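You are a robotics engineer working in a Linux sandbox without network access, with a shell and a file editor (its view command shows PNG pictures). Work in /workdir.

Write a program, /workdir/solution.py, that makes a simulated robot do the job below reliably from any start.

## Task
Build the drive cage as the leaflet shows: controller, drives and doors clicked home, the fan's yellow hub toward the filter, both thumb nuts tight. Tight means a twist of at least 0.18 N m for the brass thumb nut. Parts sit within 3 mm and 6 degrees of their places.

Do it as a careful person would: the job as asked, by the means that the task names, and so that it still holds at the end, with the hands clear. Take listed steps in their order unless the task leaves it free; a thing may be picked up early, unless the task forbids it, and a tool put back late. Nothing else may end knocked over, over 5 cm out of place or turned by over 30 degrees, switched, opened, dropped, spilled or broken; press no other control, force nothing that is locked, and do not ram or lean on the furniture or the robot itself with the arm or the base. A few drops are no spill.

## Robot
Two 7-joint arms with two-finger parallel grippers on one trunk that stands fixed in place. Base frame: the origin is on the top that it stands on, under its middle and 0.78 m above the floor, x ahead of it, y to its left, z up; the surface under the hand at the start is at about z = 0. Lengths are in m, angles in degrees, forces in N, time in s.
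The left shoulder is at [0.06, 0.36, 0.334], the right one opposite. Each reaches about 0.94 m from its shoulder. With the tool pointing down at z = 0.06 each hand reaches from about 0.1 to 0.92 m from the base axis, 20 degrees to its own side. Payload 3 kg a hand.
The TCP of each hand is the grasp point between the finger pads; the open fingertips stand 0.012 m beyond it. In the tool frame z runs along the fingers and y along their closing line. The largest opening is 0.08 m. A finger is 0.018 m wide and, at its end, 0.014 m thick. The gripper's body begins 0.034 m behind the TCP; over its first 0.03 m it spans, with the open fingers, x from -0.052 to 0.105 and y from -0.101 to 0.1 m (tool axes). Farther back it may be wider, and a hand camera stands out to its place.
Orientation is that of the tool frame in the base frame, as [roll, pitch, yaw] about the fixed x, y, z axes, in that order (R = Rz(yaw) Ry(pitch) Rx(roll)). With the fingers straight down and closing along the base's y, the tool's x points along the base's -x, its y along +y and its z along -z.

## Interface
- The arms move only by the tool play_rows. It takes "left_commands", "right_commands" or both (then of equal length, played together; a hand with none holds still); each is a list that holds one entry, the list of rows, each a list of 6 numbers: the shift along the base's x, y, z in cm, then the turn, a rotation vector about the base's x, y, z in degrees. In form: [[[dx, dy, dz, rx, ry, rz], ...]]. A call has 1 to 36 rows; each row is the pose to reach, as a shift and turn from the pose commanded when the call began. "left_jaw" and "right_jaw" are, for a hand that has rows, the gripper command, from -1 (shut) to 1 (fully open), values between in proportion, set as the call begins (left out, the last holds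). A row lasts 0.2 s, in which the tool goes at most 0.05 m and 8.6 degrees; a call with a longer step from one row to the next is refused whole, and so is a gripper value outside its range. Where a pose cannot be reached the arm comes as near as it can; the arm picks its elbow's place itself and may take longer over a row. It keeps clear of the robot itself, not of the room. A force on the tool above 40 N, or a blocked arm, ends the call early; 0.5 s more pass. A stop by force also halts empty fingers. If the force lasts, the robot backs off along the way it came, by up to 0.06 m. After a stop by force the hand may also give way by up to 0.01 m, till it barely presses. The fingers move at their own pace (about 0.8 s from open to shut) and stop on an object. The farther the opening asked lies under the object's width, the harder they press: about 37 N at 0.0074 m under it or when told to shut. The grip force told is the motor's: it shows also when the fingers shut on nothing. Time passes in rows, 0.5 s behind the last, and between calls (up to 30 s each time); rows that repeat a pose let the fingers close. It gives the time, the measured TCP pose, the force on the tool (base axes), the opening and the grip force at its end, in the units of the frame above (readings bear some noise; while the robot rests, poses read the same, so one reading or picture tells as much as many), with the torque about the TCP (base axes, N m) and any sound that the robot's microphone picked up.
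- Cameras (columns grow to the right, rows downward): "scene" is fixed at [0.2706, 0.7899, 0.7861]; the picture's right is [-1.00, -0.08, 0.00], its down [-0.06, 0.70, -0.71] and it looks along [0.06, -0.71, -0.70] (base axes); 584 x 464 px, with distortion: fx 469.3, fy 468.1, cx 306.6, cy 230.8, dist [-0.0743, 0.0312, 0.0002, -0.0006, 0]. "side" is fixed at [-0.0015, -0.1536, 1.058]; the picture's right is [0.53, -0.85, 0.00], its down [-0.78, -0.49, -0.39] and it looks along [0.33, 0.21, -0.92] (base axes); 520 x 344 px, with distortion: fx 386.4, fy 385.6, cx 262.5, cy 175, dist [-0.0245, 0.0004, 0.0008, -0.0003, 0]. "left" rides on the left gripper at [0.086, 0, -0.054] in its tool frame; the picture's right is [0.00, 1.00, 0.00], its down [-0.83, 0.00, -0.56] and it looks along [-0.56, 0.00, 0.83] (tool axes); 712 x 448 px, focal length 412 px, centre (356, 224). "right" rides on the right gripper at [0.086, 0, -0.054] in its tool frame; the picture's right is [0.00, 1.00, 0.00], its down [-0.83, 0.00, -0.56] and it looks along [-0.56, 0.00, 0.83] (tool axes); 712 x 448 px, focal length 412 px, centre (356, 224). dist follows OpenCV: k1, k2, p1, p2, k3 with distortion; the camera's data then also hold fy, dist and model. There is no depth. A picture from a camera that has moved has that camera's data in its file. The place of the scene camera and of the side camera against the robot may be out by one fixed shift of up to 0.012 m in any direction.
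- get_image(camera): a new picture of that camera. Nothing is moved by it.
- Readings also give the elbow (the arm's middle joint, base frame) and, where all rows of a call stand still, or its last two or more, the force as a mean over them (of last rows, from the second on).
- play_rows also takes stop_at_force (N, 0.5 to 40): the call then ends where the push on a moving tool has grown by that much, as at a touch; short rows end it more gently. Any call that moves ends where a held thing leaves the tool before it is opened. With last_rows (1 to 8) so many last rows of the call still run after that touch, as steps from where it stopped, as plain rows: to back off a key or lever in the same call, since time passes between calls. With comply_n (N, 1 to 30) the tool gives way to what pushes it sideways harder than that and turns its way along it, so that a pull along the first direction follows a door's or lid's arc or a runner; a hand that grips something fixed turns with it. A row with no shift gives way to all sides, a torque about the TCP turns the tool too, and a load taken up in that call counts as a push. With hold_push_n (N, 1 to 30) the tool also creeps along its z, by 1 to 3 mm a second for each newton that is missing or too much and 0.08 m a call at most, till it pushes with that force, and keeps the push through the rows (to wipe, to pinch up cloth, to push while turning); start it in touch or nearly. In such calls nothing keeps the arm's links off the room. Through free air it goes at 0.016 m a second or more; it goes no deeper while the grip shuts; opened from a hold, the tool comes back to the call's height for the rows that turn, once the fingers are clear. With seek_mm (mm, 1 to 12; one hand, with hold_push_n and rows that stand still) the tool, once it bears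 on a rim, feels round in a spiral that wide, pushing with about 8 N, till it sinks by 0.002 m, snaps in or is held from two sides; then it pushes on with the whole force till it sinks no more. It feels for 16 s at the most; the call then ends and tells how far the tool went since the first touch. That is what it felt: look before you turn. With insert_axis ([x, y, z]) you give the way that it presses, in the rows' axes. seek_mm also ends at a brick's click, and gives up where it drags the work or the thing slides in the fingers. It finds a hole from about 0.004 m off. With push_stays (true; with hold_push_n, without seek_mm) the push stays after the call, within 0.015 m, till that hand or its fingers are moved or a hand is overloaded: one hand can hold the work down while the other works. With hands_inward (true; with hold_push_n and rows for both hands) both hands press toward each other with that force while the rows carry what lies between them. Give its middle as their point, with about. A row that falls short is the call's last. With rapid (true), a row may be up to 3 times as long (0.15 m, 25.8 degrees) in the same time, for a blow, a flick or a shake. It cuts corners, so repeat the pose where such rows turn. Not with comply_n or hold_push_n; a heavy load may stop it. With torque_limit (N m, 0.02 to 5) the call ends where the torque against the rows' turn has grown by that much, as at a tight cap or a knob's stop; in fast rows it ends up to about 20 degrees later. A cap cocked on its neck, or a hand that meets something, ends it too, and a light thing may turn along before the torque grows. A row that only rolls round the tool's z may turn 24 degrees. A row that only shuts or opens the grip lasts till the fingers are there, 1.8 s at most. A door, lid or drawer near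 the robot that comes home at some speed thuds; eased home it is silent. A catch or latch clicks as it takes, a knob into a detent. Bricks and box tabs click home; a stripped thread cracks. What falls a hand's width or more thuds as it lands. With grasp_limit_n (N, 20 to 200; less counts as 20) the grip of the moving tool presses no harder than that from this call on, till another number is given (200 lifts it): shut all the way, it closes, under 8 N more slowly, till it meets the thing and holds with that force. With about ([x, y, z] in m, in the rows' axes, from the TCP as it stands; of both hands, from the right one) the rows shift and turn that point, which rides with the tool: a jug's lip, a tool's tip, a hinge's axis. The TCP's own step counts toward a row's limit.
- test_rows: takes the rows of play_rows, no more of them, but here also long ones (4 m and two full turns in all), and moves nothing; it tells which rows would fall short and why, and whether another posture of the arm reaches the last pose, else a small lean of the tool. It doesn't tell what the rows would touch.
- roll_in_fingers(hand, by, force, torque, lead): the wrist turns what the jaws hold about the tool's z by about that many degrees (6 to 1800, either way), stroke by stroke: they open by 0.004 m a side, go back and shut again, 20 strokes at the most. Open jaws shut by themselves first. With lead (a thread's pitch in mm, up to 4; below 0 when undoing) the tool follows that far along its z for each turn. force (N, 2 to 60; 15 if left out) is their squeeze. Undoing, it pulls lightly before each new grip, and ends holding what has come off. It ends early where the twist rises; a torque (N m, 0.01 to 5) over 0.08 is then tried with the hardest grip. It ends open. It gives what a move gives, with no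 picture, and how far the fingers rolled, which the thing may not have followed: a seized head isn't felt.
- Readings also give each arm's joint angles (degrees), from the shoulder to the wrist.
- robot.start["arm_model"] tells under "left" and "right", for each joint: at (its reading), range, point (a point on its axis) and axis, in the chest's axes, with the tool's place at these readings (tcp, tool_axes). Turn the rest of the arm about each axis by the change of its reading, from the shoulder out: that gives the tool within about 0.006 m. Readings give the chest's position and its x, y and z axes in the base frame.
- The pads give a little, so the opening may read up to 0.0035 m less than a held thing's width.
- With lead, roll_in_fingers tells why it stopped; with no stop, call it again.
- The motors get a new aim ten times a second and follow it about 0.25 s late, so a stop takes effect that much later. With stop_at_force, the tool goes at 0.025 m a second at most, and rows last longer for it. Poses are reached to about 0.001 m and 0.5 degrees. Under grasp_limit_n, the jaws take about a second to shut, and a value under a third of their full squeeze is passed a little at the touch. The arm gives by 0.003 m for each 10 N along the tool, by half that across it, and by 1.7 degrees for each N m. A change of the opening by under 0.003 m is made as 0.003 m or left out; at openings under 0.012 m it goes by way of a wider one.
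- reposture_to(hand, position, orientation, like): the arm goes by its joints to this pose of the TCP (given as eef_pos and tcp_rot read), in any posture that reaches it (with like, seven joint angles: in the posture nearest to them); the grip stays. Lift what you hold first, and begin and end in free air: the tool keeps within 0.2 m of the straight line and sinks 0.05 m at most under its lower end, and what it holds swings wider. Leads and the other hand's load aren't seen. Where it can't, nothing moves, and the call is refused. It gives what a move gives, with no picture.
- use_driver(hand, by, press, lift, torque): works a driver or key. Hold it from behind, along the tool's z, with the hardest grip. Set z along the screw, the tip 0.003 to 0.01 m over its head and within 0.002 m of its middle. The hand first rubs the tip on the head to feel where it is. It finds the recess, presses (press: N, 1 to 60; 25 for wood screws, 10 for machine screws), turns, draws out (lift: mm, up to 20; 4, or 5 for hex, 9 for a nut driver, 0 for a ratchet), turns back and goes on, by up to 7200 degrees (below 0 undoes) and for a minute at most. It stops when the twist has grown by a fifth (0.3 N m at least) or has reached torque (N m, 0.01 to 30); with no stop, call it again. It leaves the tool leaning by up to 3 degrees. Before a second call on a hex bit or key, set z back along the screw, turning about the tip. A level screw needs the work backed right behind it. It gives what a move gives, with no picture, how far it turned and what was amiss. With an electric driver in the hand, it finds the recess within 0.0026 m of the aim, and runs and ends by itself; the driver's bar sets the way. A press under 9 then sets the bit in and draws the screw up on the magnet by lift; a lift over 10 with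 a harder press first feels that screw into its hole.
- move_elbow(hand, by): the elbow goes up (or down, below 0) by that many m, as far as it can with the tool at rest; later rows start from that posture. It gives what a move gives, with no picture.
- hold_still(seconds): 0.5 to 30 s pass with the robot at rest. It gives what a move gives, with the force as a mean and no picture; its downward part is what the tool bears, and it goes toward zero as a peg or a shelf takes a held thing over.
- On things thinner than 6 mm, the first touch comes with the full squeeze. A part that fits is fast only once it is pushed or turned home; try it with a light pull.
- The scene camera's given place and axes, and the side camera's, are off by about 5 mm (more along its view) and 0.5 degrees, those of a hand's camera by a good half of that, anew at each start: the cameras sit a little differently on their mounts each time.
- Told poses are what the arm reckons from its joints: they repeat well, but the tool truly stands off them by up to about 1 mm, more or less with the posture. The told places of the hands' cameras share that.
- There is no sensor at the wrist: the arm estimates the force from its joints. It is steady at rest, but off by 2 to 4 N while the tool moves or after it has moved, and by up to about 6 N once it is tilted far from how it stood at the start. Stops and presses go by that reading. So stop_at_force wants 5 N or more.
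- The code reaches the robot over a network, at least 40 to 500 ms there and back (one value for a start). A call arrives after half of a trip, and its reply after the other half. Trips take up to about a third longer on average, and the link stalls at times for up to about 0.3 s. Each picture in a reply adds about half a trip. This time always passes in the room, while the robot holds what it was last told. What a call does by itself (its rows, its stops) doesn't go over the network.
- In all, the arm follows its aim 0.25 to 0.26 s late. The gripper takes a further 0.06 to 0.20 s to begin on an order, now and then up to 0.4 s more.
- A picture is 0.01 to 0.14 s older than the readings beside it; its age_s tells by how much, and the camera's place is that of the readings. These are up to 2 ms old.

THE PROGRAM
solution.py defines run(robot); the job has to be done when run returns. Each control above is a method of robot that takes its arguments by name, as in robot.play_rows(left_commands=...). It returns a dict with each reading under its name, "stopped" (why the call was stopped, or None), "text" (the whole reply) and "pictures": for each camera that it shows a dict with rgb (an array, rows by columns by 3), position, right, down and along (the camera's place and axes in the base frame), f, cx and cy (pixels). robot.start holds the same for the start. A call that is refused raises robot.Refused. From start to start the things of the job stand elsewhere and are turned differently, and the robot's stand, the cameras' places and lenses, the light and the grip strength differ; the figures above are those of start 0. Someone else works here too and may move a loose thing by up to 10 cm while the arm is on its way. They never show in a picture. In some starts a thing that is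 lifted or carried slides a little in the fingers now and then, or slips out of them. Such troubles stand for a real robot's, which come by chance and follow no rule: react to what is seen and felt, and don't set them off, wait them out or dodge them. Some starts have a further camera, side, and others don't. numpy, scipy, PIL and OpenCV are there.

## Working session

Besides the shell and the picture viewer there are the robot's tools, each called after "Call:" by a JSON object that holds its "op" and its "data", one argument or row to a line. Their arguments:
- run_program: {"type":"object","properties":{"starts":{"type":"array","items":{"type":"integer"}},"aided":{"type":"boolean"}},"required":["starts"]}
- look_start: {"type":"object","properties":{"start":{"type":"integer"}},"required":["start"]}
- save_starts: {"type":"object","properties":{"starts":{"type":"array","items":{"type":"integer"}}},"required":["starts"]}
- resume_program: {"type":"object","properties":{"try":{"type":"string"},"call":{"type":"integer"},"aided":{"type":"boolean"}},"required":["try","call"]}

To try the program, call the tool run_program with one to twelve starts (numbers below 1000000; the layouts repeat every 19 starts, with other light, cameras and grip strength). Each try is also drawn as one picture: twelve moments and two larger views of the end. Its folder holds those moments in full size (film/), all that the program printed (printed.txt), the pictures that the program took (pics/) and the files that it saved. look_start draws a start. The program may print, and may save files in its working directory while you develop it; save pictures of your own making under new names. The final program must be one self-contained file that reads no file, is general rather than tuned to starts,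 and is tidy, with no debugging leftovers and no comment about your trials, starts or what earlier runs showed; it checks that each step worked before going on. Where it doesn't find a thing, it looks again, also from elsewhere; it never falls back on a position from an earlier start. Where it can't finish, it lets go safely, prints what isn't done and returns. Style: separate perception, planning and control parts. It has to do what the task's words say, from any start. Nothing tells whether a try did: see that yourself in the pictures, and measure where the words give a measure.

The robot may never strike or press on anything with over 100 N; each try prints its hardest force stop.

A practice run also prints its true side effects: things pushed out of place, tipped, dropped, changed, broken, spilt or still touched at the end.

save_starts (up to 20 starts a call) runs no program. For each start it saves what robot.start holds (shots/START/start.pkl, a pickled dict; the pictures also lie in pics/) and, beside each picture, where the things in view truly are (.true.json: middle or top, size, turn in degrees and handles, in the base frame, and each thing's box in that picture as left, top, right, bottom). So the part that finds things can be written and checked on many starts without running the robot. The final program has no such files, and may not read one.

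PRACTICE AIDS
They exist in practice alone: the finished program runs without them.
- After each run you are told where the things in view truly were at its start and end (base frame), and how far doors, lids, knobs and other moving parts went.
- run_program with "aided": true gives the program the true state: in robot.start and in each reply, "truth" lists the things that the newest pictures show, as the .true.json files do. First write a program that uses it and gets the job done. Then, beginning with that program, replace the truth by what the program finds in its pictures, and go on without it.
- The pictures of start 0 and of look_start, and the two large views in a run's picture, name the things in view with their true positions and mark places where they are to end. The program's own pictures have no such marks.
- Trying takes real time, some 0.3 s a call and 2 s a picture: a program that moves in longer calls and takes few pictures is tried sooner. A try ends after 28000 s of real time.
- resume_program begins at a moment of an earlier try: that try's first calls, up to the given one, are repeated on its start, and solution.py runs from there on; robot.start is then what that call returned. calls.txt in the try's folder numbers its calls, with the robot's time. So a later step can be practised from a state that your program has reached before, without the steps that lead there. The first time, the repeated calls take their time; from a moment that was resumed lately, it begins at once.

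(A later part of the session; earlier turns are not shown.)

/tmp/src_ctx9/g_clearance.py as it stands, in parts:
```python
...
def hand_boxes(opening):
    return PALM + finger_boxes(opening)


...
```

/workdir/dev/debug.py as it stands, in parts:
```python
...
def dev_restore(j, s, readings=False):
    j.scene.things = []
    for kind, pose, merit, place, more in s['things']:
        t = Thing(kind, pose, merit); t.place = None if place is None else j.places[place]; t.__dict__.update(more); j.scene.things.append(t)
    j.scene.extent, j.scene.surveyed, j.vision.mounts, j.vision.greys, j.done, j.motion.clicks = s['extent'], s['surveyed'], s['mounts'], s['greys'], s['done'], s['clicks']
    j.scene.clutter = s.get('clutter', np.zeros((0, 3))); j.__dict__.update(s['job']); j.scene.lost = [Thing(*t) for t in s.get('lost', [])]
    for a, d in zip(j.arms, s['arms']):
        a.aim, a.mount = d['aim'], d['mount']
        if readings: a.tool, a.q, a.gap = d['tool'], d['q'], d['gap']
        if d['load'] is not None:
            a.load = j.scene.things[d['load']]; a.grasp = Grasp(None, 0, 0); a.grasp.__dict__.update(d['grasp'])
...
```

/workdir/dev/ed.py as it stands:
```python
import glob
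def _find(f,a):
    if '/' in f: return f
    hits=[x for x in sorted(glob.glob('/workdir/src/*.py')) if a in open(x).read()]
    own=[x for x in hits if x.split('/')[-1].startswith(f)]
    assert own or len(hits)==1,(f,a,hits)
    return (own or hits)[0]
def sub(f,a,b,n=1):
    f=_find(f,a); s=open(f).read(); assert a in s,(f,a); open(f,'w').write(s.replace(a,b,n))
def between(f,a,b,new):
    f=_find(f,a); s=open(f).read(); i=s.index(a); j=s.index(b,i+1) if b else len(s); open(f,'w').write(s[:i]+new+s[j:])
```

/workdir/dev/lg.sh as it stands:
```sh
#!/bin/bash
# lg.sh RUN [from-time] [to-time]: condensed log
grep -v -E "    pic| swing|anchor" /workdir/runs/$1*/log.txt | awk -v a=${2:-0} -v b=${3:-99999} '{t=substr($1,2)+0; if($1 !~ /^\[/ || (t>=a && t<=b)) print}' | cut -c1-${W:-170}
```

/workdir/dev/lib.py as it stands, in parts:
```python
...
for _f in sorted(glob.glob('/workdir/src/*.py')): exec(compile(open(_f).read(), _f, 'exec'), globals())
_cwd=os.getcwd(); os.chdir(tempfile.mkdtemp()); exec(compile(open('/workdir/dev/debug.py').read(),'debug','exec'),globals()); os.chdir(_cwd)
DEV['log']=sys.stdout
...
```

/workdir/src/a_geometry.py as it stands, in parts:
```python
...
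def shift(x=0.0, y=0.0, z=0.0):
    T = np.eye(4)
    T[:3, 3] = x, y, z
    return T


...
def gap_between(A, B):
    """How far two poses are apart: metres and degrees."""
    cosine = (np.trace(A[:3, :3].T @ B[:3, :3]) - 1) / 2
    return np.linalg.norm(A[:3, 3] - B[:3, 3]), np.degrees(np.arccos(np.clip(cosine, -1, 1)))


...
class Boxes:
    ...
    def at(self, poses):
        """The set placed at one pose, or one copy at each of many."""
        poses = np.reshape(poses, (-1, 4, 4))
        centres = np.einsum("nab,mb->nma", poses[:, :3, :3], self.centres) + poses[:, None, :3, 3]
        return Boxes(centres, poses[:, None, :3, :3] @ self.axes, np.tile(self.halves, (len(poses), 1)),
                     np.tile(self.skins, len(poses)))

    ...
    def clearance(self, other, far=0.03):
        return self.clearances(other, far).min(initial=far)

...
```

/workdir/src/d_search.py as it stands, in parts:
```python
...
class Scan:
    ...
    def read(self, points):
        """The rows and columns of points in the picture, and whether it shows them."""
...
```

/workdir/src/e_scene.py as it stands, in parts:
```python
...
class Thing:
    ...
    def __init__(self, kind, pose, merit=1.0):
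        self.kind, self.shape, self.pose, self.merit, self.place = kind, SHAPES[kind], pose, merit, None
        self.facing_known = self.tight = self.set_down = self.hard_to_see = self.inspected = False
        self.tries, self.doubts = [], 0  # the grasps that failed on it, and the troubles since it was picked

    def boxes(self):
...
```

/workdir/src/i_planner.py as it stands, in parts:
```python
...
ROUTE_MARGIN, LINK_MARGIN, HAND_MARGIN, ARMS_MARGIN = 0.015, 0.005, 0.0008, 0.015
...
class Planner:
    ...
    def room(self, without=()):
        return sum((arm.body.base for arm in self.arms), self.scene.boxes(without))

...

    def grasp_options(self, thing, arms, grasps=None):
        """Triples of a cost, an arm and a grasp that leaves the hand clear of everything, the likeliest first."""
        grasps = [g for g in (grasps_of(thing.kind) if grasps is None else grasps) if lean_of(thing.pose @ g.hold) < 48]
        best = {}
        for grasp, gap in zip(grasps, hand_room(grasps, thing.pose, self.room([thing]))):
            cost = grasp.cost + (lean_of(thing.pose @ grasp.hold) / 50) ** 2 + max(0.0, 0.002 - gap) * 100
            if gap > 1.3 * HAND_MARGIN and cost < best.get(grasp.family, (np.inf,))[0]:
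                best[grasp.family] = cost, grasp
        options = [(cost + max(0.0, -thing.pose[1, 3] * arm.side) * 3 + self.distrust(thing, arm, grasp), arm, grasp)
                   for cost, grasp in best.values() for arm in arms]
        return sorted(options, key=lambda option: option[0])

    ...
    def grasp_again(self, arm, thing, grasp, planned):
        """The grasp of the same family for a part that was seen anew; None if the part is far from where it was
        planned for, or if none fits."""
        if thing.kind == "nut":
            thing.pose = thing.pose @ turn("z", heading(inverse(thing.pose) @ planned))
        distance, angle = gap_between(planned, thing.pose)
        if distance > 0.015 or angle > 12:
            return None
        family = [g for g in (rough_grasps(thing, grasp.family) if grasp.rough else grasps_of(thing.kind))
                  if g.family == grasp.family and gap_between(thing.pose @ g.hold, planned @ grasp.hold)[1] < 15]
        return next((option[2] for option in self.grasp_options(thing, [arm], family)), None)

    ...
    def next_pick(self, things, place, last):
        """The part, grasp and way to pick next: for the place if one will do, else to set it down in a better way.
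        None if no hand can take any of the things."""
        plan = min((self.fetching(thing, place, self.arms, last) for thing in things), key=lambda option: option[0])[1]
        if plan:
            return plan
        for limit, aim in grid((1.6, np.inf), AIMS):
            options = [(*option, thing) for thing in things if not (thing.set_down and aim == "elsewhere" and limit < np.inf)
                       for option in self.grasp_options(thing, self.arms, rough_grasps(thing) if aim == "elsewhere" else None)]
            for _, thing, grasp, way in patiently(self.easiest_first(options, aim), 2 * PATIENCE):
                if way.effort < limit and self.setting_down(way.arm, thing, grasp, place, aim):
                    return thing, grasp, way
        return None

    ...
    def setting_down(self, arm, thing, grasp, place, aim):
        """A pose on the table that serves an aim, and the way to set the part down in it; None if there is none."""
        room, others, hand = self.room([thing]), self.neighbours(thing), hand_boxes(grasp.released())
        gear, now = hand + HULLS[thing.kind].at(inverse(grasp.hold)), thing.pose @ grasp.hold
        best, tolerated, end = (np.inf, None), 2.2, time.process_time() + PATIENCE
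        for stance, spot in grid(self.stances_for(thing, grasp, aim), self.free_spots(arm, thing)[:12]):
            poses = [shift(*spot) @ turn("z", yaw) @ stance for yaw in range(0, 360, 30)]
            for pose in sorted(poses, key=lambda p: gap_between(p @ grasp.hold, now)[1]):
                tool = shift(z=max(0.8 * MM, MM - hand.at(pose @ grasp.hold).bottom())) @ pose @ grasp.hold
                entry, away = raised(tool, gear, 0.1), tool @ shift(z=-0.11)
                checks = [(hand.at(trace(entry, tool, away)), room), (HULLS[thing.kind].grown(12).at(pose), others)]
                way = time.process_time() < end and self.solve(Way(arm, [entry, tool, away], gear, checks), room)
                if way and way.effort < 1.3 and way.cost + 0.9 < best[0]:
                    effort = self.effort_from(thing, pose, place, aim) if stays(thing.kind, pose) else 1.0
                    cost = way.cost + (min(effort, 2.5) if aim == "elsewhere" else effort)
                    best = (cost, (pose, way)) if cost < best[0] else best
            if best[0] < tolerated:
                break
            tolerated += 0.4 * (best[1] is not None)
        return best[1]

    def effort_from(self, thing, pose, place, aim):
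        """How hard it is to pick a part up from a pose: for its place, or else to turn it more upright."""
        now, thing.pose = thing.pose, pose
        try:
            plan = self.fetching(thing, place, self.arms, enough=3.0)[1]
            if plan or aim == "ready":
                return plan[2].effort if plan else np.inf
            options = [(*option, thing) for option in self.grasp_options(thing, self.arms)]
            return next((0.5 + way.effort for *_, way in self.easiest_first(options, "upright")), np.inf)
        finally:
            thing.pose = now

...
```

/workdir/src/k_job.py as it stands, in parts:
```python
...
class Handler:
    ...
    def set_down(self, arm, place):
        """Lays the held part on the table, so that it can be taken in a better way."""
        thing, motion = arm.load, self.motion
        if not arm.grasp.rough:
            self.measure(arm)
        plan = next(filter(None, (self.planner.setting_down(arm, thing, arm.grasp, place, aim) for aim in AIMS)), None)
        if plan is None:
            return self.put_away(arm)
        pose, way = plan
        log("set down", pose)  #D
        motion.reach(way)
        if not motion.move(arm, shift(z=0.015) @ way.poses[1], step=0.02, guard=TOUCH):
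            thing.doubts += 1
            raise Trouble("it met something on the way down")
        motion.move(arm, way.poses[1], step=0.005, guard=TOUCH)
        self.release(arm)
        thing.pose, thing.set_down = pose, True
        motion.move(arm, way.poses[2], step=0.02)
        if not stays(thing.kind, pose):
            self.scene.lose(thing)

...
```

Call:
{"op": "run_program", "data": {
  "starts": [37,39,40,42,43,46,47],
  "aided": true
}}

```text
start 37: the program ran to its end; ended at 1798 s after 649 calls; force stops 0; side effects: none; picture: runs/039_start37/film.png
truly, at the start (base frame, m): cage fan middle [0.254, -0.346, 0.043], turned -95.0 degrees; dust filter middle [0.336, 0.34, 0.072], turned -53.0 degrees; lock bar middle [0.46, -0.255, 0.019], turned -90.0 degrees; slim drive middle [0.431, 0.216, 0.058], turned -53.0 degrees; slim drive middle [0.412, 0.24, 0.058], turned -53.0 degrees; slim drive middle [0.394, 0.264, 0.058], turned -53.0 degrees; slim drive middle [0.376, 0.288, 0.058], turned -53.0 degrees; bay door middle [0.528, -0.15, 0.011], turned -157.0 degrees; bay door middle [0.465, 0.064, 0.011], turned 174.0 degrees; bay door middle [0.551, -0.243, 0.011], turned -75.0 degrees; bay door middle [0.157, -0.052, 0.011], turned 125.0 degrees; brass thumb nut middle [0.302, -0.434, 0.007], turned -23.0 degrees; brass thumb nut middle [0.434, -0.105, 0.007], turned -142.0 degrees; controller board middle [0.358, 0.311, 0.063], turned -53.0 degrees; drive cage leaflet middle [0.652, 0.143, 0.133], turned -89.0 degrees; lock bar rest middle [0.44, -0.255, 0.008], turned -90.0 degrees
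truly, at the end (base frame, m): cage fan middle [0.339, -0.022, 0.097], turned -90.0 degrees; dust filter middle [0.34, -0.051, 0.084], turned -90.0 degrees; lock bar middle [0.362, 0.03, 0.139], turned -90.0 degrees; slim drive middle [0.34, 0.056, 0.07], turned -90.0 degrees; slim drive middle [0.34, 0.08, 0.07], turned -90.0 degrees; slim drive middle [0.34, 0.032, 0.07], turned -90.0 degrees; slim drive middle [0.34, 0.008, 0.07], turned -90.0 degrees; bay door middle [0.34, 0.056, 0.136], turned -90.0 degrees; bay door middle [0.34, 0.032, 0.136], turned -91.0 degrees; bay door middle [0.34, 0.08, 0.136], turned -90.0 degrees; bay door middle [0.34, 0.008, 0.136], turned -90.0 degrees; brass thumb nut middle [0.362, -0.07, 0.15], turned -29.0 degrees; brass thumb nut middle [0.362, 0.13, 0.15], turned -149.0 degrees; controller board middle [0.34, 0.103, 0.075], turned -90.0 degrees; drive rest middle [0.383, 0.279, 0.014], turned -53.0 degrees; lock bar rest middle [0.44, -0.255, 0.008], turned -90.0 degrees
fan: it isn't where it was
The drive cage is built.
real time 1022 s, robot 1798 s, 174 pictures

start 39: the program ran to its end; ended at 2635 s after 858 calls; force stops 5, the hardest at 40 N; side effects: none; picture: runs/039_start39/film.png
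truly, at the start (base frame, m): cage fan middle [0.277, -0.179, 0.043], turned -92.0 degrees; dust filter middle [0.337, 0.574, 0.072], turned -106.0 degrees; lock bar middle [0.41, -0.105, 0.019], turned -90.0 degrees; slim drive middle [0.294, 0.424, 0.058], turned -106.0 degrees; slim drive middle [0.302, 0.453, 0.058], turned -106.0 degrees; slim drive middle [0.31, 0.482, 0.058], turned -106.0 degrees; slim drive middle [0.318, 0.511, 0.058], turned -106.0 degrees; bay door middle [0.565, -0.01, 0.011], turned -155.0 degrees; bay door middle [0.417, 0.232, 0.011], turned -55.0 degrees; bay door middle [0.188, -0.089, 0.011], turned 173.0 degrees; bay door middle [0.188, 0.066, 0.011], turned -179.0 degrees; brass thumb nut middle [0.468, 0.127, 0.007], turned 16.0 degrees; brass thumb nut middle [0.135, -0.235, 0.007], turned 66.0 degrees; controller board middle [0.327, 0.539, 0.063], turned -106.0 degrees; lock bar rest middle [0.39, -0.105, 0.008], turned -90.0 degrees; drive cage leaflet middle [0.651, 0.276, 0.133], turned -91.0 degrees
truly, at the end (base frame, m): cage fan middle [0.29, 0.128, 0.097], turned -90.0 degrees; dust filter middle [0.29, 0.1, 0.084], turned -91.0 degrees; lock bar middle [0.312, 0.18, 0.139], turned -90.0 degrees; slim drive middle [0.29, 0.206, 0.07], turned -90.0 degrees; slim drive middle [0.29, 0.23, 0.07], turned -90.0 degrees; slim drive middle [0.29, 0.158, 0.07], turned -90.0 degrees; slim drive middle [0.29, 0.182, 0.07], turned -90.0 degrees; bay door middle [0.29, 0.23, 0.136], turned -90.0 degrees; bay door middle [0.29, 0.206, 0.136], turned -90.0 degrees; bay door middle [0.29, 0.182, 0.136], turned -90.0 degrees; bay door middle [0.29, 0.158, 0.136], turned -91.0 degrees; brass thumb nut middle [0.312, 0.28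, 0.15], turned -9.0 degrees; brass thumb nut middle [0.126, -0.21, 0.007], turned 69.0 degrees; controller board middle [0.29, 0.253, 0.075], turned -90.0 degrees; drive rest middle [0.315, 0.499, 0.014], turned -106.0 degrees; drive cage leaflet middle [0.651, 0.276, 0.133], turned -91.0 degrees
nut: no hand can take it as it lies
nut: no hand can take it as it lies
nut: no hand can take it as it lies
nut: no hand can take it as it lies
nut: no hand can take it as it lies
nut: no hand can take it as it lies
nut: no hand can take it as it lies
nut: no hand can take it as it lies
nut: no hand can take it as it lies
nut: no hand can take it as it lies
nut: no hand can take it as it lies
nut: no hand can take it as it lies
nut: no hand can take it as it lies
nut: no hand can take it as it lies
Stopped: the nut doesn't go into its place
Not done: nut
real time 3263 s, robot 2635 s, 220 pictures

start 40: the program ran to its end; ended at 1891 s after 818 calls; force stops 0; side effects: none; picture: runs/039_start40/film.png
truly, at the start (base frame, m): cage fan middle [0.315, -0.328, 0.043], turned -90.0 degrees; dust filter middle [0.257, 0.396, 0.072], turned -96.0 degrees; lock bar middle [0.458, -0.297, 0.019], turned -88.0 degrees; slim drive middle [0.241, 0.241, 0.058], turned -96.0 degrees; slim drive middle [0.244, 0.271, 0.058], turned -96.0 degrees; slim drive middle [0.247, 0.3, 0.058], turned -96.0 degrees; slim drive middle [0.25, 0.33, 0.058], turned -96.0 degrees; bay door middle [0.233, -0.01, 0.011], turned -96.0 degrees; bay door middle [0.5, -0.073, 0.011], turned 108.0 degrees; bay door middle [0.355, -0.42, 0.011], turned 168.0 degrees; bay door middle [0.193, -0.245, 0.011], turned -90.0 degrees; brass thumb nut middle [0.528, -0.255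, 0.007], turned -36.0 degrees; brass thumb nut middle [0.331, -0.113, 0.007], turned 52.0 degrees; controller board middle [0.253, 0.36, 0.063], turned -96.0 degrees; lock bar rest middle [0.438, -0.298, 0.008], turned -88.0 degrees; drive cage leaflet middle [0.709, -0.052, 0.133], turned -96.0 degrees
truly, at the end (base frame, m): cage fan middle [0.34, -0.022, 0.097], turned -90.0 degrees; dust filter middle [0.34, -0.05, 0.084], turned -90.0 degrees; lock bar middle [0.362, 0.03, 0.139], turned -90.0 degrees; slim drive middle [0.34, 0.032, 0.07], turned -90.0 degrees; slim drive middle [0.34, 0.008, 0.07], turned -90.0 degrees; slim drive middle [0.34, 0.08, 0.07], turned -90.0 degrees; slim drive middle [0.34, 0.056, 0.07], turned -90.0 degrees; bay door middle [0.34, 0.08, 0.136], turned -90.0 degrees; bay door middle [0.34, 0.056, 0.136], turned -90.0 degrees; bay door middle [0.34, 0.032, 0.136], turned -90.0 degrees; bay door middle [0.34, 0.008, 0.136], turned -90.0 degrees; brass thumb nut middle [0.362, 0.13, 0.15], turned -127.0 degrees; brass thumb nut middle [0.362, -0.07, 0.15], turned 23.0 degrees; controller board middle [0.34, 0.103, 0.075], turned -90.0 degrees; lock bar rest middle [0.438, -0.298, 0.008], turned -88.0 degrees
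drive: the right arm was stopped: stopped in row 4 (right hand): the held thing left the tool; the commanded pose is now the measured one
drive: the right arm fell short
door: the left arm was stopped: stopped in row 7 (left hand): the held thing left the tool; the commanded pose is now the measured one
door: the left arm was stopped: stopped in row 5 (left hand): the held thing left the tool; the commanded pose is now the measured one
door: the left arm was stopped: stopped in row 6 (left hand): the held thing left the tool; the commanded pose is now the measured one
door: the left arm fell short
nut: the fingers met something
nut: no hand can take it as it lies
The drive cage is built.
real time 1200 s, robot 1891 s, 211 pictures

start 42: the program ran to its end; ended at 762 s after 391 calls; force stops 0; side effects: none; picture: runs/039_start42/film.png
truly, at the start (base frame, m): cage fan middle [0.28, -0.354, 0.043], turned -89.0 degrees; dust filter middle [0.337, 0.36, 0.072], turned -54.0 degrees; lock bar middle [0.432, -0.286, 0.019], turned -102.0 degrees; slim drive middle [0.429, 0.234, 0.058], turned -54.0 degrees; slim drive middle [0.412, 0.259, 0.058], turned -54.0 degrees; slim drive middle [0.394, 0.283, 0.058], turned -54.0 degrees; slim drive middle [0.376, 0.307, 0.058], turned -54.0 degrees; bay door middle [0.157, -0.14, 0.011], turned -51.0 degrees; bay door middle [0.163, 0.016, 0.011], turned 57.0 degrees; bay door middle [0.428, -0.037, 0.011], turned 109.0 degrees; bay door middle [0.408, -0.11, 0.011], turned -75.0 degrees; brass thumb nut middle [0.369, -0.32, 0.015], turned -160.0 degrees; brass thumb nut middle [0.198, -0.067, 0.007], turned 72.0 degrees; controller board middle [0.359, 0.331, 0.063], turned -54.0 degrees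; drive cage leaflet middle [0.604, -0.077, 0.133], turned -93.0 degrees; drive rest middle [0.383, 0.297, 0.014], turned -54.0 degrees
truly, at the end (base frame, m): cage fan middle [0.28, -0.354, 0.043], turned -89.0 degrees; dust filter middle [0.337, 0.36, 0.072], turned -54.0 degrees; lock bar middle [0.432, -0.286, 0.019], turned -102.0 degrees; slim drive middle [0.429, 0.234, 0.058], turned -54.0 degrees; slim drive middle [0.412, 0.259, 0.058], turned -54.0 degrees; slim drive middle [0.394, 0.283, 0.058], turned -54.0 degrees; slim drive middle [0.376, 0.307, 0.058], turned -54.0 degrees; bay door middle [0.157, -0.14, 0.011], turned -51.0 degrees; bay door middle [0.163, 0.016, 0.011], turned 57.0 degrees; bay door middle [0.428, -0.037, 0.011], turned 109.0 degrees; bay door middle [0.408, -0.11, 0.011], turned -75.0 degrees; brass thumb nut middle [0.369, -0.32, 0.015], turned -160.0 degrees; brass thumb nut middle [0.198, -0.067, 0.007], turned 72.0 degrees; controller board middle [0.334, 0.216, 0.005], turned 36.0 degrees; drive rest middle [0.383, 0.297, 0.014], turned -54.0 degrees; lock bar rest middle [0.413, -0.282, 0.008], turned -102.0 degrees
controller: the left arm was stopped: stopped in row 4 (left hand): the held thing left the tool; the commanded pose is now the measured one
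controller: no hand can take it as it lies
controller: no hand can take it as it lies
controller: no hand can take it as it lies
controller: no hand can take it as it lies
controller: no hand can take it as it lies
controller: no hand can take it as it lies
controller: no hand can take it as it lies
controller: no hand can take it as it lies
controller: no hand can take it as it lies
controller: no hand can take it as it lies
controller: no hand can take it as it lies
controller: no hand can take it as it lies
controller: no hand can take it as it lies
Stopped: the controller doesn't go into its place
Not done: controller, drive, drive, drive, drive, fan, filter, door, door, door, door, bar, nut, nut
real time 719 s, robot 762 s, 176 pictures

start 43: the program ran to its end; ended at 1354 s after 616 calls; force stops 0; side effects: none; picture: runs/039_start43/film.png
truly, at the start (base frame, m): cage fan middle [0.192, -0.186, 0.043], turned -112.0 degrees; dust filter middle [0.332, 0.502, 0.072], turned -85.0 degrees; lock bar middle [0.447, -0.191, 0.019], turned -104.0 degrees; slim drive middle [0.347, 0.347, 0.058], turned -85.0 degrees; slim drive middle [0.344, 0.377, 0.058], turned -85.0 degrees; slim drive middle [0.341, 0.407, 0.058], turned -85.0 degrees; slim drive middle [0.338, 0.437, 0.058], turned -85.0 degrees; bay door middle [0.568, -0.016, 0.011], turned -52.0 degrees; bay door middle [0.187, -0.101, 0.018], turned 70.0 degrees; bay door middle [0.55, -0.175, 0.011], turned -1.0 degrees; bay door middle [0.185, -0.236, 0.011], turned 61.0 degrees; brass thumb nut middle [0.511, 0.174, 0.007], turned 54.0 degrees; brass thumb nut middle [0.461, 0.122, 0.007], turned 125.0 degrees; controller board middle [0.335, 0.466, 0.063], turned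 -85.0 degrees; drive cage leaflet middle [0.729, 0.116, 0.133], turned -88.0 degrees; drive rest middle [0.339, 0.425, 0.014], turned -85.0 degrees
truly, at the end (base frame, m): cage fan middle [0.339, 0.077, 0.097], turned -90.0 degrees; dust filter middle [0.34, 0.05, 0.084], turned -90.0 degrees; lock bar middle [0.362, 0.13, 0.139], turned -90.0 degrees; slim drive middle [0.34, 0.18, 0.07], turned -90.0 degrees; slim drive middle [0.34, 0.156, 0.07], turned -90.0 degrees; slim drive middle [0.34, 0.108, 0.07], turned -90.0 degrees; slim drive middle [0.34, 0.132, 0.07], turned -90.0 degrees; bay door middle [0.34, 0.132, 0.136], turned -90.0 degrees; bay door middle [0.34, 0.108, 0.136], turned -90.0 degrees; bay door middle [0.34, 0.18, 0.136], turned -90.0 degrees; bay door middle [0.34, 0.156, 0.136], turned -90.0 degrees; brass thumb nut middle [0.362, 0.03, 0.15], turned 25.0 degrees; brass thumb nut middle [0.362, 0.23, 0.15], turned 124.0 degrees; controller board middle [0.34, 0.203, 0.075], turned -90.0 degrees; drive rest middle [0.339, 0.425, 0.014], turned -85.0 degrees
door: it isn't where it was
The drive cage is built.
real time 918 s, robot 1354 s, 173 pictures

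start 46: the program ran to its end; ended at 2503 s after 1096 calls; force stops 0; side effects: none; picture: runs/039_start46/film.png
truly, at the start (base frame, m): cage fan middle [0.381, -0.322, 0.043], turned -85.0 degrees; dust filter middle [0.453, 0.406, 0.072], turned -109.0 degrees; lock bar middle [0.532, -0.25, 0.019], turned -88.0 degrees; slim drive middle [0.402, 0.259, 0.058], turned -109.0 degrees; slim drive middle [0.412, 0.287, 0.058], turned -109.0 degrees; slim drive middle [0.421, 0.315, 0.058], turned -109.0 degrees; slim drive middle [0.431, 0.344, 0.058], turned -109.0 degrees; bay door middle [0.194, -0.066, 0.011], turned -165.0 degrees; bay door middle [0.476, -0.339, 0.019], turned -171.0 degrees; bay door middle [0.506, -0.084, 0.011], turned 107.0 degrees; bay door middle [0.392, -0.43, 0.011], turned -137.0 degrees; brass thumb nut middle [0.437, 0.02, 0.007], turned -26.0 degrees; brass thumb nut middle [0.465, -0.255, 0.01], turned -121.0 degrees; controller board middle [0.441, 0.372, 0.063], turned -109.0 degrees; lock bar rest middle [0.512, -0.251, 0.008], turned -88.0 degrees; drive cage leaflet middle [0.69, 0.091, 0.133], turned -85.0 degrees
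truly, at the end (base frame, m): cage fan middle [0.34, -0.023, 0.097], turned -90.0 degrees; dust filter middle [0.34, -0.05, 0.084], turned -90.0 degrees; lock bar middle [0.361, 0.03, 0.139], turned -90.0 degrees; slim drive middle [0.34, 0.08, 0.07], turned -90.0 degrees; slim drive middle [0.34, 0.056, 0.07], turned -90.0 degrees; slim drive middle [0.34, 0.032, 0.07], turned -90.0 degrees; slim drive middle [0.34, 0.008, 0.07], turned -90.0 degrees; bay door middle [0.34, 0.008, 0.136], turned -91.0 degrees; bay door middle [0.34, 0.08, 0.136], turned -90.0 degrees; bay door middle [0.34, 0.032, 0.136], turned -90.0 degrees; bay door middle [0.34, 0.056, 0.136], turned -90.0 degrees; brass thumb nut middle [0.362, -0.07, 0.15], turned -51.0 degrees; brass thumb nut middle [0.362, 0.13, 0.15], turned -154.0 degrees; controller board middle [0.34, 0.103, 0.075], turned -90.0 degrees; drive rest middle [0.427, 0.332, 0.014], turned -109.0 degrees
door: no hand gets a good hold of it
door: no hand gets a good hold of it
door: no hand gets a good hold of it
door: no hand gets a good hold of it
door: no hand gets a good hold of it
The drive cage is built.
real time 1281 s, robot 2503 s, 264 pictures

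start 47: the program ran to its end; ended at 2468 s after 1186 calls; force stops 2, the hardest at 40 N; side effects: cage nut0 is still touched; picture: runs/039_start47/film.png
truly, at the start (base frame, m): cage fan middle [0.231, -0.291, 0.043], turned -87.0 degrees; dust filter middle [0.361, 0.409, 0.072], turned -98.0 degrees; lock bar middle [0.36, -0.205, 0.019], turned -90.0 degrees; slim drive middle [0.338, 0.255, 0.058], turned -98.0 degrees; slim drive middle [0.343, 0.285, 0.058], turned -98.0 degrees; slim drive middle [0.347, 0.314, 0.058], turned -98.0 degrees; slim drive middle [0.351, 0.344, 0.058], turned -98.0 degrees; bay door middle [0.134, -0.098, 0.011], turned 0.0 degrees; bay door middle [0.388, 0.1, 0.011], turned 51.0 degrees; bay door middle [0.433, -0.225, 0.011], turned 87.0 degrees; bay door middle [0.131, -0.023, 0.011], turned -60.0 degrees; brass thumb nut middle [0.464, -0.175, 0.007], turned 111.0 degrees; brass thumb nut middle [0.397, -0.028, 0.007], turned 98.0 degrees; controller board middle [0.356, 0.373, 0.063], turned -98.0 degrees; drive cage leaflet middle [0.557, 0.077, 0.133], turned -93.0 degrees; drive rest middle [0.35, 0.332, 0.014], turned -98.0 degrees
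truly, at the end (base frame, m): cage fan middle [0.24, 0.028, 0.097], turned -90.0 degrees; dust filter middle [0.24, 0.0, 0.084], turned -90.0 degrees; lock bar middle [0.263, 0.08, 0.139], turned -90.0 degrees; slim drive middle [0.24, 0.082, 0.07], turned -90.0 degrees; slim drive middle [0.24, 0.058, 0.07], turned -90.0 degrees; slim drive middle [0.24, 0.13, 0.07], turned -90.0 degrees; slim drive middle [0.24, 0.106, 0.07], turned -90.0 degrees; bay door middle [0.24, 0.082, 0.136], turned -90.0 degrees; bay door middle [0.24, 0.13, 0.136], turned -90.0 degrees; bay door middle [0.24, 0.106, 0.136], turned -90.0 degrees; bay door middle [0.24, 0.058, 0.136], turned -90.0 degrees; brass thumb nut middle [0.261, -0.021, 0.286], turned -53.0 degrees; brass thumb nut middle [0.262, 0.18, 0.15], turned 129.0 degrees; controller board middle [0.24, 0.153, 0.075], turned -90.0 degrees; drive cage frame middle [0.24, 0.08, 0.083], turned -90.0 degrees; bay door rest middle [0.227, -0.213, 0.01], turned -87.0 degrees
door: no hand gets a good hold of it
door: no hand gets a good hold of it
door: no hand gets a good hold of it
door: the left arm was stopped: stopped in row 5 (left hand): the held thing left the tool; the commanded pose is now the measured one
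door: no hand gets a good hold of it
door: no hand gets a good hold of it
door: no hand gets a good hold of it
nut: the right arm was stopped: stopped in row 6 (right hand): the held thing left the tool; the commanded pose is now the measured one
nut: the right arm fell short
nut: there is no free way for the right arm
nut: there is no free way for the right arm
nut: there is no free way for the right arm
nut: there is no free way for the right arm
nut: there is no free way for the right arm
nut: there is no free way for the right arm
nut: there is no free way for the right arm
nut: there is no free way for the right arm
nut: there is no free way for the right arm
nut: there is no free way for the right arm
nut: there is no free way for the right arm
nut: there is no free way for the right arm
Stopped: the nut doesn't go into its place
Not done: nut
Clearing up: there is no room to set it down
Clearing up: there is no room to set it down
Clearing up: there is no room to set it down
real time 1250 s, robot 2468 s, 278 pictures
```

```bash
cd /workdir; W=190 dev/lg.sh 039_start46 | grep -v tumbled | grep -E "pick door|set down|TROUBLE|=== fill door|put away" | head -24; echo; W=190 dev/lg.sh 039_start47 | grep -v tumbled | grep -E "pick door|set down|TROUBLE|=== fill door|put away" | head -24
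```

```text
[554 502] === fill door -50.00
[554 506] pick door right <476.0 -338.9 18.9|83.8 -89.9 -78.8> hold <4.0 -18.0 12.0|180.0 -80.0 180.0> 0.04
[578 513] set down <660.0 -275.0 13.9|0.0 -35.0 -60.0>
[591 517] pick door right <660.0 -275.0 13.9|0.0 -35.0 -60.0> hold <-4.0 -18.0 13.0|180.0 0.0 0.0> 0.04
[649 540] === fill door -26.00
[649 542] pick door right <391.9 -429.4 10.9|97.3 -89.8 -56.4> hold <5.0 -18.0 12.0|180.0 -80.0 180.0> 0.04
[674 550] set down <420.0 -485.0 13.9|0.0 -35.0 30.0>
[687 554] pick door right <420.0 -485.0 13.9|0.0 -35.0 30.0> hold <0.0 -18.0 15.0|180.0 15.0 0.0> 0.04
[746 579] === fill door -2.00
[746 594] pick door right <505.4 -82.7 10.8|-84.3 -90.0 9.2> hold <3.0 5.1 -0.0|90.0 0.0 -90.0> 0.04
[775 603] set down <660.0 -245.0 11.0|-60.0 -90.0 0.0>
[787 608] pick door right <660.0 -245.0 11.0|-60.0 -90.0 0.0> hold <4.0 -18.0 12.0|180.0 -80.0 180.0> 0.04
[810 616] set down <660.0 -245.0 13.9|0.0 -35.0 -60.0>
[822 620] pick door right <660.0 -245.0 13.9|0.0 -35.0 -60.0> hold <0.0 -18.0 15.0|180.0 15.0 0.0> 0.04
[876 644] === fill door 22.00
[876 650] pick door left <193.4 -64.4 10.7|142.5 -89.9 -129.1> hold <7.0 -18.3 12.7|-180.0 80.1 0.1> 0.05
[906 661] set down <480.0 145.0 11.0|90.0 -90.0 0.0>
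[921 666] pick door right <480.0 145.0 11.0|90.0 -90.0 0.0> hold <4.0 -18.0 12.0|180.0 -80.0 180.0> 0.04
[946 675] set down <660.0 -245.0 13.9|0.0 -35.0 -150.0>
[964 682] pick door right <660.0 -245.0 13.9|0.0 -35.0 -150.0> hold <10.0 -18.0 13.0|180.0 15.0 0.0> 0.04
[974 687] pick door right <660.6 -243.7 13.9|-0.1 -35.0 -150.0> hold <4.0 -18.0 13.0|180.0 -70.0 180.0> 0.04
[996 697] set down <660.0 -245.0 13.9|0.0 -35.0 -150.0>
[1008 702] pick door right <660.0 -245.0 13.9|0.0 -35.0 -150.0> hold <10.0 -18.0 13.0|180.0 15.0 0.0> 0.04
[1016 705] pick door right <660.7 -244.3 13.9|-0.1 -35.0 -150.3> hold <4.0 -18.0 13.0|180.0 -70.0 180.0> 0.04

[526 496] === fill door -50.00
[526 499] pick door left <388.3 99.9 11.0|118.2 -89.7 111.0> hold <7.0 -18.0 12.0|180.0 -80.0 180.0> 0.04
[548 507] set down <540.0 415.0 13.9|0.0 -35.0 -150.0>
[564 512] pick door left <540.0 415.0 13.9|0.0 -35.0 -150.0> hold <0.0 -18.0 15.0|180.0 -15.0 180.0> 0.04
[622 535] === fill door -26.00
[622 536] pick door left <433.5 -224.9 11.0|-97.2 -89.9 1.9> hold <4.0 -18.0 12.0|180.0 -80.0 180.0> 0.04
[647 544] set down <540.0 415.0 13.9|-0.0 -35.0 60.0>
[664 550] pick door left <540.0 415.0 13.9|-0.0 -35.0 60.0> hold <10.0 -18.0 13.0|180.0 15.0 0.0> 0.04
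[671 553] pick door left <539.8 414.7 13.8|-0.2 -35.0 59.5> hold <4.0 -18.0 13.0|180.0 -70.0 180.0> 0.04
[692 560] set down <540.0 415.0 13.9|-0.0 -35.0 60.0>
[704 565] pick door left <540.0 415.0 13.9|-0.0 -35.0 60.0> hold <10.0 -18.0 13.0|180.0 15.0 0.0> 0.04
[711 569] pick door left <539.6 414.3 13.8|-0.2 -35.0 59.7> hold <4.0 -18.0 13.0|180.0 -70.0 180.0> 0.04
[732 577] set down <540.0 415.0 13.9|-0.0 -35.0 60.0>
[743 582] pick door left <540.0 415.0 13.9|-0.0 -35.0 60.0> hold <10.0 -18.0 13.0|180.0 15.0 0.0> 0.04
[750 586] pick door left <539.4 414.8 13.8|-0.1 -35.0 59.5> hold <4.0 -18.0 13.0|180.0 -70.0 180.0> 0.04
[772 594] set down <540.0 415.0 13.9|-0.0 -35.0 60.0>
[783 598] pick door left <540.0 415.0 13.9|-0.0 -35.0 60.0> hold <10.0 -18.0 13.0|180.0 15.0 0.0> 0.04
[790 600] TROUBLE no hand gets a good hold of it
[790 600] === fill door -26.00
[793 602] pick door left <539.5 414.1 13.8|-0.1 -35.0 59.3> hold <4.0 -18.0 13.0|180.0 -70.0 180.0> 0.04
[814 609] set down <540.0 415.0 13.9|-0.0 -35.0 60.0>
[826 614] pick door left <540.0 415.0 13.9|-0.0 -35.0 60.0> hold <10.0 -18.0 13.0|180.0 15.0 0.0> 0.04
[834 617] pick door left <539.8 414.2 13.8|-0.2 -35.0 59.5> hold <4.0 -18.0 13.0|180.0 -70.0 180.0> 0.04
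[854 624] set down <540.0 415.0 13.9|-0.0 -35.0 60.0>
```

```bash
cd /workdir; python3 - <<'E'
exec(open('dev/ed.py').read())
sub('i_','''    def grasp_options(self, thing, arms, grasps=None):''','''    def grasp_options(self, thing, arms, grasps=None, margin=1.3 * HAND_MARGIN):''')
sub('i_','if gap > 1.3 * HAND_MARGIN and cost','if gap > margin and cost')
sub('i_','''        return next((option[2] for option in self.grasp_options(thing, [arm], family)), None)''','''        options = self.grasp_options(thing, [arm], family) or self.grasp_options(thing, [arm], family, HAND_MARGIN / 2)
        return options[0][2] if options else None''')
sub('i_','''            if plan or aim == "ready":
                return plan[2].effort if plan else np.inf
''','''            if plan:
                hands = hand_boxes(plan[1].opening).at([shift(z=0.01) @ tool for tool in plan[2].poses])
                return plan[2].effort + 150 * (0.008 - hands.clearance(self.room([thing]), far=0.008))
            if aim == "ready":
                return np.inf
''')
sub('i_','''                    cost = way.cost + (min(effort, 2.5) if aim == "elsewhere" else effort)
''','''                    cost = way.cost + (min(effort, 2.5) if aim == "elsewhere" else effort) + sum(
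                        np.all(np.array(gap_between(pose, former)) < (0.05, 45)) for former in thing.set_down)
''')
sub('e_scene','''        self.facing_known = self.tight = self.set_down = self.hard_to_see = self.inspected = False
        self.tries, self.doubts = [], 0  # the grasps that failed on it, and the troubles since it was picked
''','''        self.facing_known = self.tight = self.hard_to_see = self.inspected = False
        self.tries, self.doubts = [], 0  # the grasps that failed on it, and the troubles since it was picked
        self.set_down = []  # the poses in which it was laid on the table
''')
sub('k_','''        thing.pose, thing.set_down = pose, True
''','''        thing.pose = pose
        thing.set_down.append(pose)
''')
sub('dev/debug.py','t.__dict__.update(more);','t.__dict__.update({k: v for k, v in more.items() if k != "set_down"});')
E
W=250 dev/lg.sh 039_start47 2200 | grep -v tumbled | grep -v truth | grep -B14 -A8 "fell short" | tail -32
```

```text
[2370 1211] track nut 0.87 135 <0.3 -0.0 0.3|-0.0 -0.0 2.1>
[2376 1213]  grip 25.00 25.62 [0.8 1.  0. ]
[2380 1214]    ! play_rows stopped in row 6 (right hand): the held thing left the tool; the commanded pose is now the measured one  [ 1.1 -0.4  0.2] [3.4 1.1 1. ]
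[2380 1214] TROUBLE the right arm was stopped: stopped in row 6 (right hand): the held thing left the tool; the commanded pose is now the measured one
[2380 1214] === fill nut 100.00
[2388 1217] found nut 0.67 <489.2 -224.4 3.0|0.7 0.1 1.9>
[2388 1217] track nut 0.81 129 <-1.2 0.2 3.4|-0.7 -0.2 -3.8>
[2388 1217] pick nut right <488.0 -224.3 6.4|-0.0 -0.0 -1.9> hold <0.0 0.0 7.5|180.0 0.0 -150.0> 0.04
[2392 1218] track nut 0.78 69 <0.1 -0.2 0.1|0.0 0.0 -1.5>
[2398 1220] track nut 0.79 138 <1.0 0.6 -3.3|-0.3 0.9 -6.1>
[2404 1221]  grip 24.80 25.60 [ 0.9 -0.2  1.1]
[2413 1225]  observer <262.2 149.4 325.2|-179.9 20.8 90.0>
[2413 1228]  held 0.55 33 <-2.9 -1.4 1.2|-60.0 56.1 -34.5>
[2426 1232]    ! play_rows  {'right hand out of reach, approached as far as the arm can': "row 5 (row 5: the arm would meet the robot's body; short by 0.012 m and 0.0 degrees)"} [0.2 0.1 1.3] [ 4.4 -1.8 -0.9]
[2426 1232] TROUBLE the right arm fell short
[2426 1232] === fill nut 100.00
[2429 1233] TROUBLE there is no free way for the right arm
[2429 1233] === fill nut 100.00
[2432 1234] TROUBLE there is no free way for the right arm
[2432 1234] === fill nut 100.00
[2435 1235] TROUBLE there is no free way for the right arm
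[2435 1235] === fill nut 100.00
[2437 1236] TROUBLE there is no free way for the right arm
```

```bash
cd /workdir; grep -E "^\[(24[012][0-9]) " runs/039_start47/log.txt | cut -c1-330 | grep -v "=== fill" | head -24; cat dev/t_held.py
```

```text
[2404 1221]  grip 24.80 25.60 [ 0.9 -0.2  1.1]
[2410 1224]  swing right 0.25
[2413 1225]  swing left 0.49
[2413 1225]  observer <262.2 149.4 325.2|-179.9 20.8 90.0>
[2413 1225]     pic 277 right
[2413 1226]     pic 278 left
[2413 1226]  anchor right 0.69 175 <-0.2 0.4 0.7|-0.0 0.1 -0.2>
[2413 1226]  anchor left 0.96 67 <-0.4 -0.8 -0.6|0.1 0.0 -0.0>
[2413 1228]  held 0.55 33 <-2.9 -1.4 1.2|-60.0 56.1 -34.5>
[2413 1228]       truth nut err [-3.  -1.4 -2.2] yaw -45.0 tilt 179
[2426 1232]    ! play_rows  {'right hand out of reach, approached as far as the arm can': "row 5 (row 5: the arm would meet the robot's body; short by 0.012 m and 0.0 degrees)"} [0.2 0.1 1.3] [ 4.4 -1.8 -0.9]
[2426 1232] TROUBLE the right arm fell short
[2429 1233] TROUBLE there is no free way for the right arm
"""t_held.py RUN... [kind=..] : refits all held measurements; env SHOW=n,n draws"""
exec(open('/workdir/dev/lib.py').read())
DEV['log']=open('/dev/null','w'); kind=os.environ.get('KIND'); SHOW=eval(os.environ.get('SHOW','()')+',') if os.environ.get('SHOW') else None; ims=[]
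for run in sys.argv[1:]:
    lines=[l for l in open(folder(run)+'/log.txt') if 'anchor' not in l]
    for i,l in enumerate(lines):
        if ' held ' in l and '!' not in l and 'TROUBLE' not in l:
            ns=[]; k=i-1
            while ' pic ' in lines[k] and len(ns)<2: ns.insert(0,int(lines[k].split()[-2])); k-=1
            if SHOW and ns[0] not in SHOW: continue
            j=job_at(run,n=ns[0]); arm=[a for a in j.arms if a.load][0]; th=arm.load
            if kind and th.kind!=kind: continue
            ps=[picture(run,n) for n in ns]; sights=[j.vision.anchored(p,[th]) if len(ps)>1 else j.vision.sight(p,[th]) for p in ps]
            f=j.vision.held_pose(th,arm.tool,sights,True)
            print(run,ns,th.kind,'%.2f %d'%(f.support,f.count),'in tool',fmt(inverse(arm.tool)@f.pose),'step',fmt(inverse(th.pose)@f.pose),nearest_truth(Thing(th.kind,f.pose),ps[-1].truth),flush=True)
            if SHOW:
                for o in f.outlines: ims.append(show([o],[f.pose],s=3 if o.sight.picture.hand!=arm.hand else 1.5,pad=30))
    _R.clear()
if SHOW: sheet(ims)
```

```bash
cd /workdir; W=250 dev/lg.sh 039_start39 1700 | grep -v tumbled | grep -v "=== fill" | sed -n '/pick nut/,$p' | grep -v -E "check|held|miss|observer" | awk 'NR>14' | head -34;  W=130 dev/lg.sh 039_start39 | grep -E "40 N" | cut -c1-100
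```

```text
[1573 1350]    ! play_rows stopped in row 4 (left hand): the force on the tool passed its limit at 4
[1773 1729]    ! play_rows stopped in row 4 (left hand): the force on the tool passed its limit at 4
[1873 1902]    ! play_rows stopped in row 6 (left hand): the force on the tool passed its limit at 4
[2178 2451]    ! play_rows stopped in row 5 (left hand): the force on the tool passed its limit at 4
[2481 2992]    ! play_rows stopped in row 4 (left hand): the force on the tool passed its limit at 4
```

```bash
cd /workdir; W=200 dev/lg.sh 039_start42 100 260 | grep -v tumbled | grep -v "=== fill" | sed -n '/pick/,$p' | head -24; export OMP_NUM_THREADS=1; TO=150 python3 dev/t_plan.py 039_start42:700:controller
```

```text
039_start42:700:controller <333.9 216.3 4.1|-94.4 89.7 48.4> opts 0 rough 0;
   -> no drag 7 s solve 0/2160
```

```bash
cd /workdir; W=250 dev/lg.sh 039_start39 1380 1790 | grep -v tumbled | grep -v "=== fill" | grep -v -E "check|held|miss|observer" | head -40; W=200 dev/lg.sh 039_start42 0 200 | grep -v tumbled | grep -v "=== fill" | sed -n '/pick/,$p' | head -14
```

```text
[1382 997] found nut 0.80 <137.3 -219.1 6.9|1.3 2.2 15.5>
[1382 997] track nut 0.97 102 <0.1 -0.1 -0.4|-1.5 -2.0 6.8>
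[1382 997]       truth nut err [-0.6 -0.2 -0.5] yaw 65.0 tilt 0
[1416 1086] track nut 1.00 106 <0.4 -0.0 -0.0|0.0 0.0 4.3>
[1416 1086]       truth nut err [-0.2 -0.1 -0.5] yaw 65.0 tilt 0
[1416 1086] TROUBLE no hand can take it as it lies
[1419 1157] drag nut left <136.2 -221.8 28.0|180.0 25.0 60.0> <128.3 -177.5 28.0|180.0 25.0 60.0>
[1469 1165]    ! play_rows stopped in row 10 (left hand): FORCE (line)  [1.4 0.3 0.8] [-1.6  1.5  1.4]
[1473 1166]  dragged <128.4 -178.0 25.5|180.0 24.9 60.1> [ 0.  -0.7 -0.3]
[1486 1170] found nut 0.80 <129.5 -207.3 9.2|0.9 -0.2 9.6>
[1486 1170] track nut 0.99 108 <0.0 -0.0 -2.6|-0.9 0.2 -2.9>
[1486 1170]       truth nut err [-0.5 -0.2 -0.5] yaw 67.0 tilt 0
[1520 1257] track nut 1.00 104 <0.0 -0.0 -0.0|-0.0 0.1 3.1>
[1520 1257]       truth nut err [-0.5 -0.3 -0.5] yaw 67.0 tilt 0
[1520 1257] TROUBLE no hand can take it as it lies
[1524 1342] drag nut left <129.5 -210.5 28.0|180.0 25.0 90.0> <121.7 -166.1 28.0|180.0 25.0 90.0>
[1570 1349]    ! play_rows stopped in row 11 (left hand): FORCE (line)  [2.4 1.  1.7] [-0.9  1.8  1.3]
[1573 1350]    ! play_rows stopped in row 4 (left hand): the force on the tool passed its limit at 40 N (the readings are from after the stop); the commanded pose is now the measured one  [3.4 0.8 0.9] [-1.   1.9  1.3]
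[1573 1350]  dragged <128.4 -201.1 27.6|-179.9 25.1 90.2> [3.4 0.8 0.9]
[1584 1354] found nut 0.80 <128.8 -207.9 5.6|-1.8 5.9 6.8>
[1584 1354] track nut 1.00 106 <0.3 0.1 1.0|2.2 -5.8 -4.0>
[1584 1354]       truth nut err [-0.9 -0.8 -0.5] yaw 68.0 tilt 0
[1618 1444] track nut 1.00 105 <0.3 0.3 -0.0|0.0 0.0 -3.2>
[1618 1444]       truth nut err [-0.5 -0.4 -0.5] yaw 68.0 tilt 0
[1618 1444] TROUBLE no hand can take it as it lies
[1621 1535] drag nut left <129.5 -210.6 27.9|180.0 25.0 90.0> <121.6 -166.3 27.9|180.0 25.0 90.0>
[1668 1543]    ! play_rows stopped in row 11 (left hand): FORCE (line)  [2.  0.4 1.9] [-1.   0.   1.9]
[1672 1544]  dragged <121.7 -166.5 25.1|179.8 25.1 90.0> [ 1.8 -0.1  0.2]
[1685 1549] found nut 0.80 <128.3 -208.1 10.0|-1.1 0.1 8.0>
[1685 1549] track nut 0.92 94 <0.1 0.1 -3.5|1.0 -0.1 3.1>
[1685 1549]       truth nut err [-0.6 -0.1 -0.5] yaw 68.0 tilt 0
[1719 1638] track nut 0.99 105 <-0.1 0.2 -0.0|0.0 0.1 4.5>
[1719 1638]       truth nut err [-0.7  0.1 -0.5] yaw 68.0 tilt 0
[1719 1638] TROUBLE no hand can take it as it lies
[1723 1719] drag nut left <128.3 -211.1 28.0|180.0 25.0 90.0> <120.5 -166.8 28.0|180.0 25.0 90.0>
[1771 1728]    ! play_rows stopped in row 11 (left hand): FORCE (line)  [2.1 1.  2.7] [0.  2.3 0. ]
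[1773 1729]    ! play_rows stopped in row 4 (left hand): the force on the tool passed its limit at 40 N (the readings are from after the stop); the commanded pose is now the measured one  [1.9 1.3 0.9] [ 0.   2.2 -0.1]
[1773 1729]  dragged <126.6 -201.9 27.8|180.0 24.8 90.2> [1.9 1.3 0.9]
[1785 1734] found nut 0.79 <127.3 -208.5 3.3|0.2 5.6 18.3>
[1785 1734] track nut 1.00 107 <0.5 0.0 3.3|-0.5 -5.5 2.7>
[99 291] pick controller left <358.6 330.1 63.1|-0.2 -0.4 -52.9> hold <0.0 7.0 46.0|-180.0 24.0 90.0> 0.02
[104 293] track controller 0.72 160 <-0.3 0.4 -0.0|0.2 0.4 -1.0>
[104 293]       truth controller err [-0.2 -0.5  0. ] yaw -54.0 tilt 1
[107 295] track controller 0.73 266 <-0.0 -0.1 0.0|-0.0 0.0 0.0>
[107 295]       truth controller err [-0.3 -0.5  0.1] yaw -54.0 tilt 1
[112 296]  grip 7.60 8.00 [-0.4 -0.6  0.5]
[115 298]    ! play_rows stopped in row 4 (left hand): the held thing left the tool; the commanded pose is now the measured one  [-0.9  0.1 -0.4] [ 0.3 -0.1  0.4]
[115 298] TROUBLE the left arm was stopped: stopped in row 4 (left hand): the held thing left the tool; the commanded pose is now the measured one
[116 298]    ! play_rows  {'heard': 'thud'} [-0.9  0.7 -1. ] [ 0.5 -0.4  0.5]
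[124 303] facing controller [(np.int64(1555), np.int64(0)), (np.int64(362), np.int64(3)), (np.int64(1331), np.int64(3))]
[124 303] found controller 0.45 <333.8 216.5 3.5|-111.9 89.2 30.9>
[124 304] track controller 0.75 418 <-0.5 -0.2 0.2|0.2 -0.2 0.6>
[134 307] track controller 0.73 374 <-0.0 0.3 -0.4|0.1 -0.1 -0.0>
[142 320] fallen controller <333.9 216.2 4.0|-85.2 89.9 57.3> (0.8671567367777093, 954, np.float64(0.20028913897078718)) <333.7 216.2 4.5|-97.1 87.9 46.0>
```

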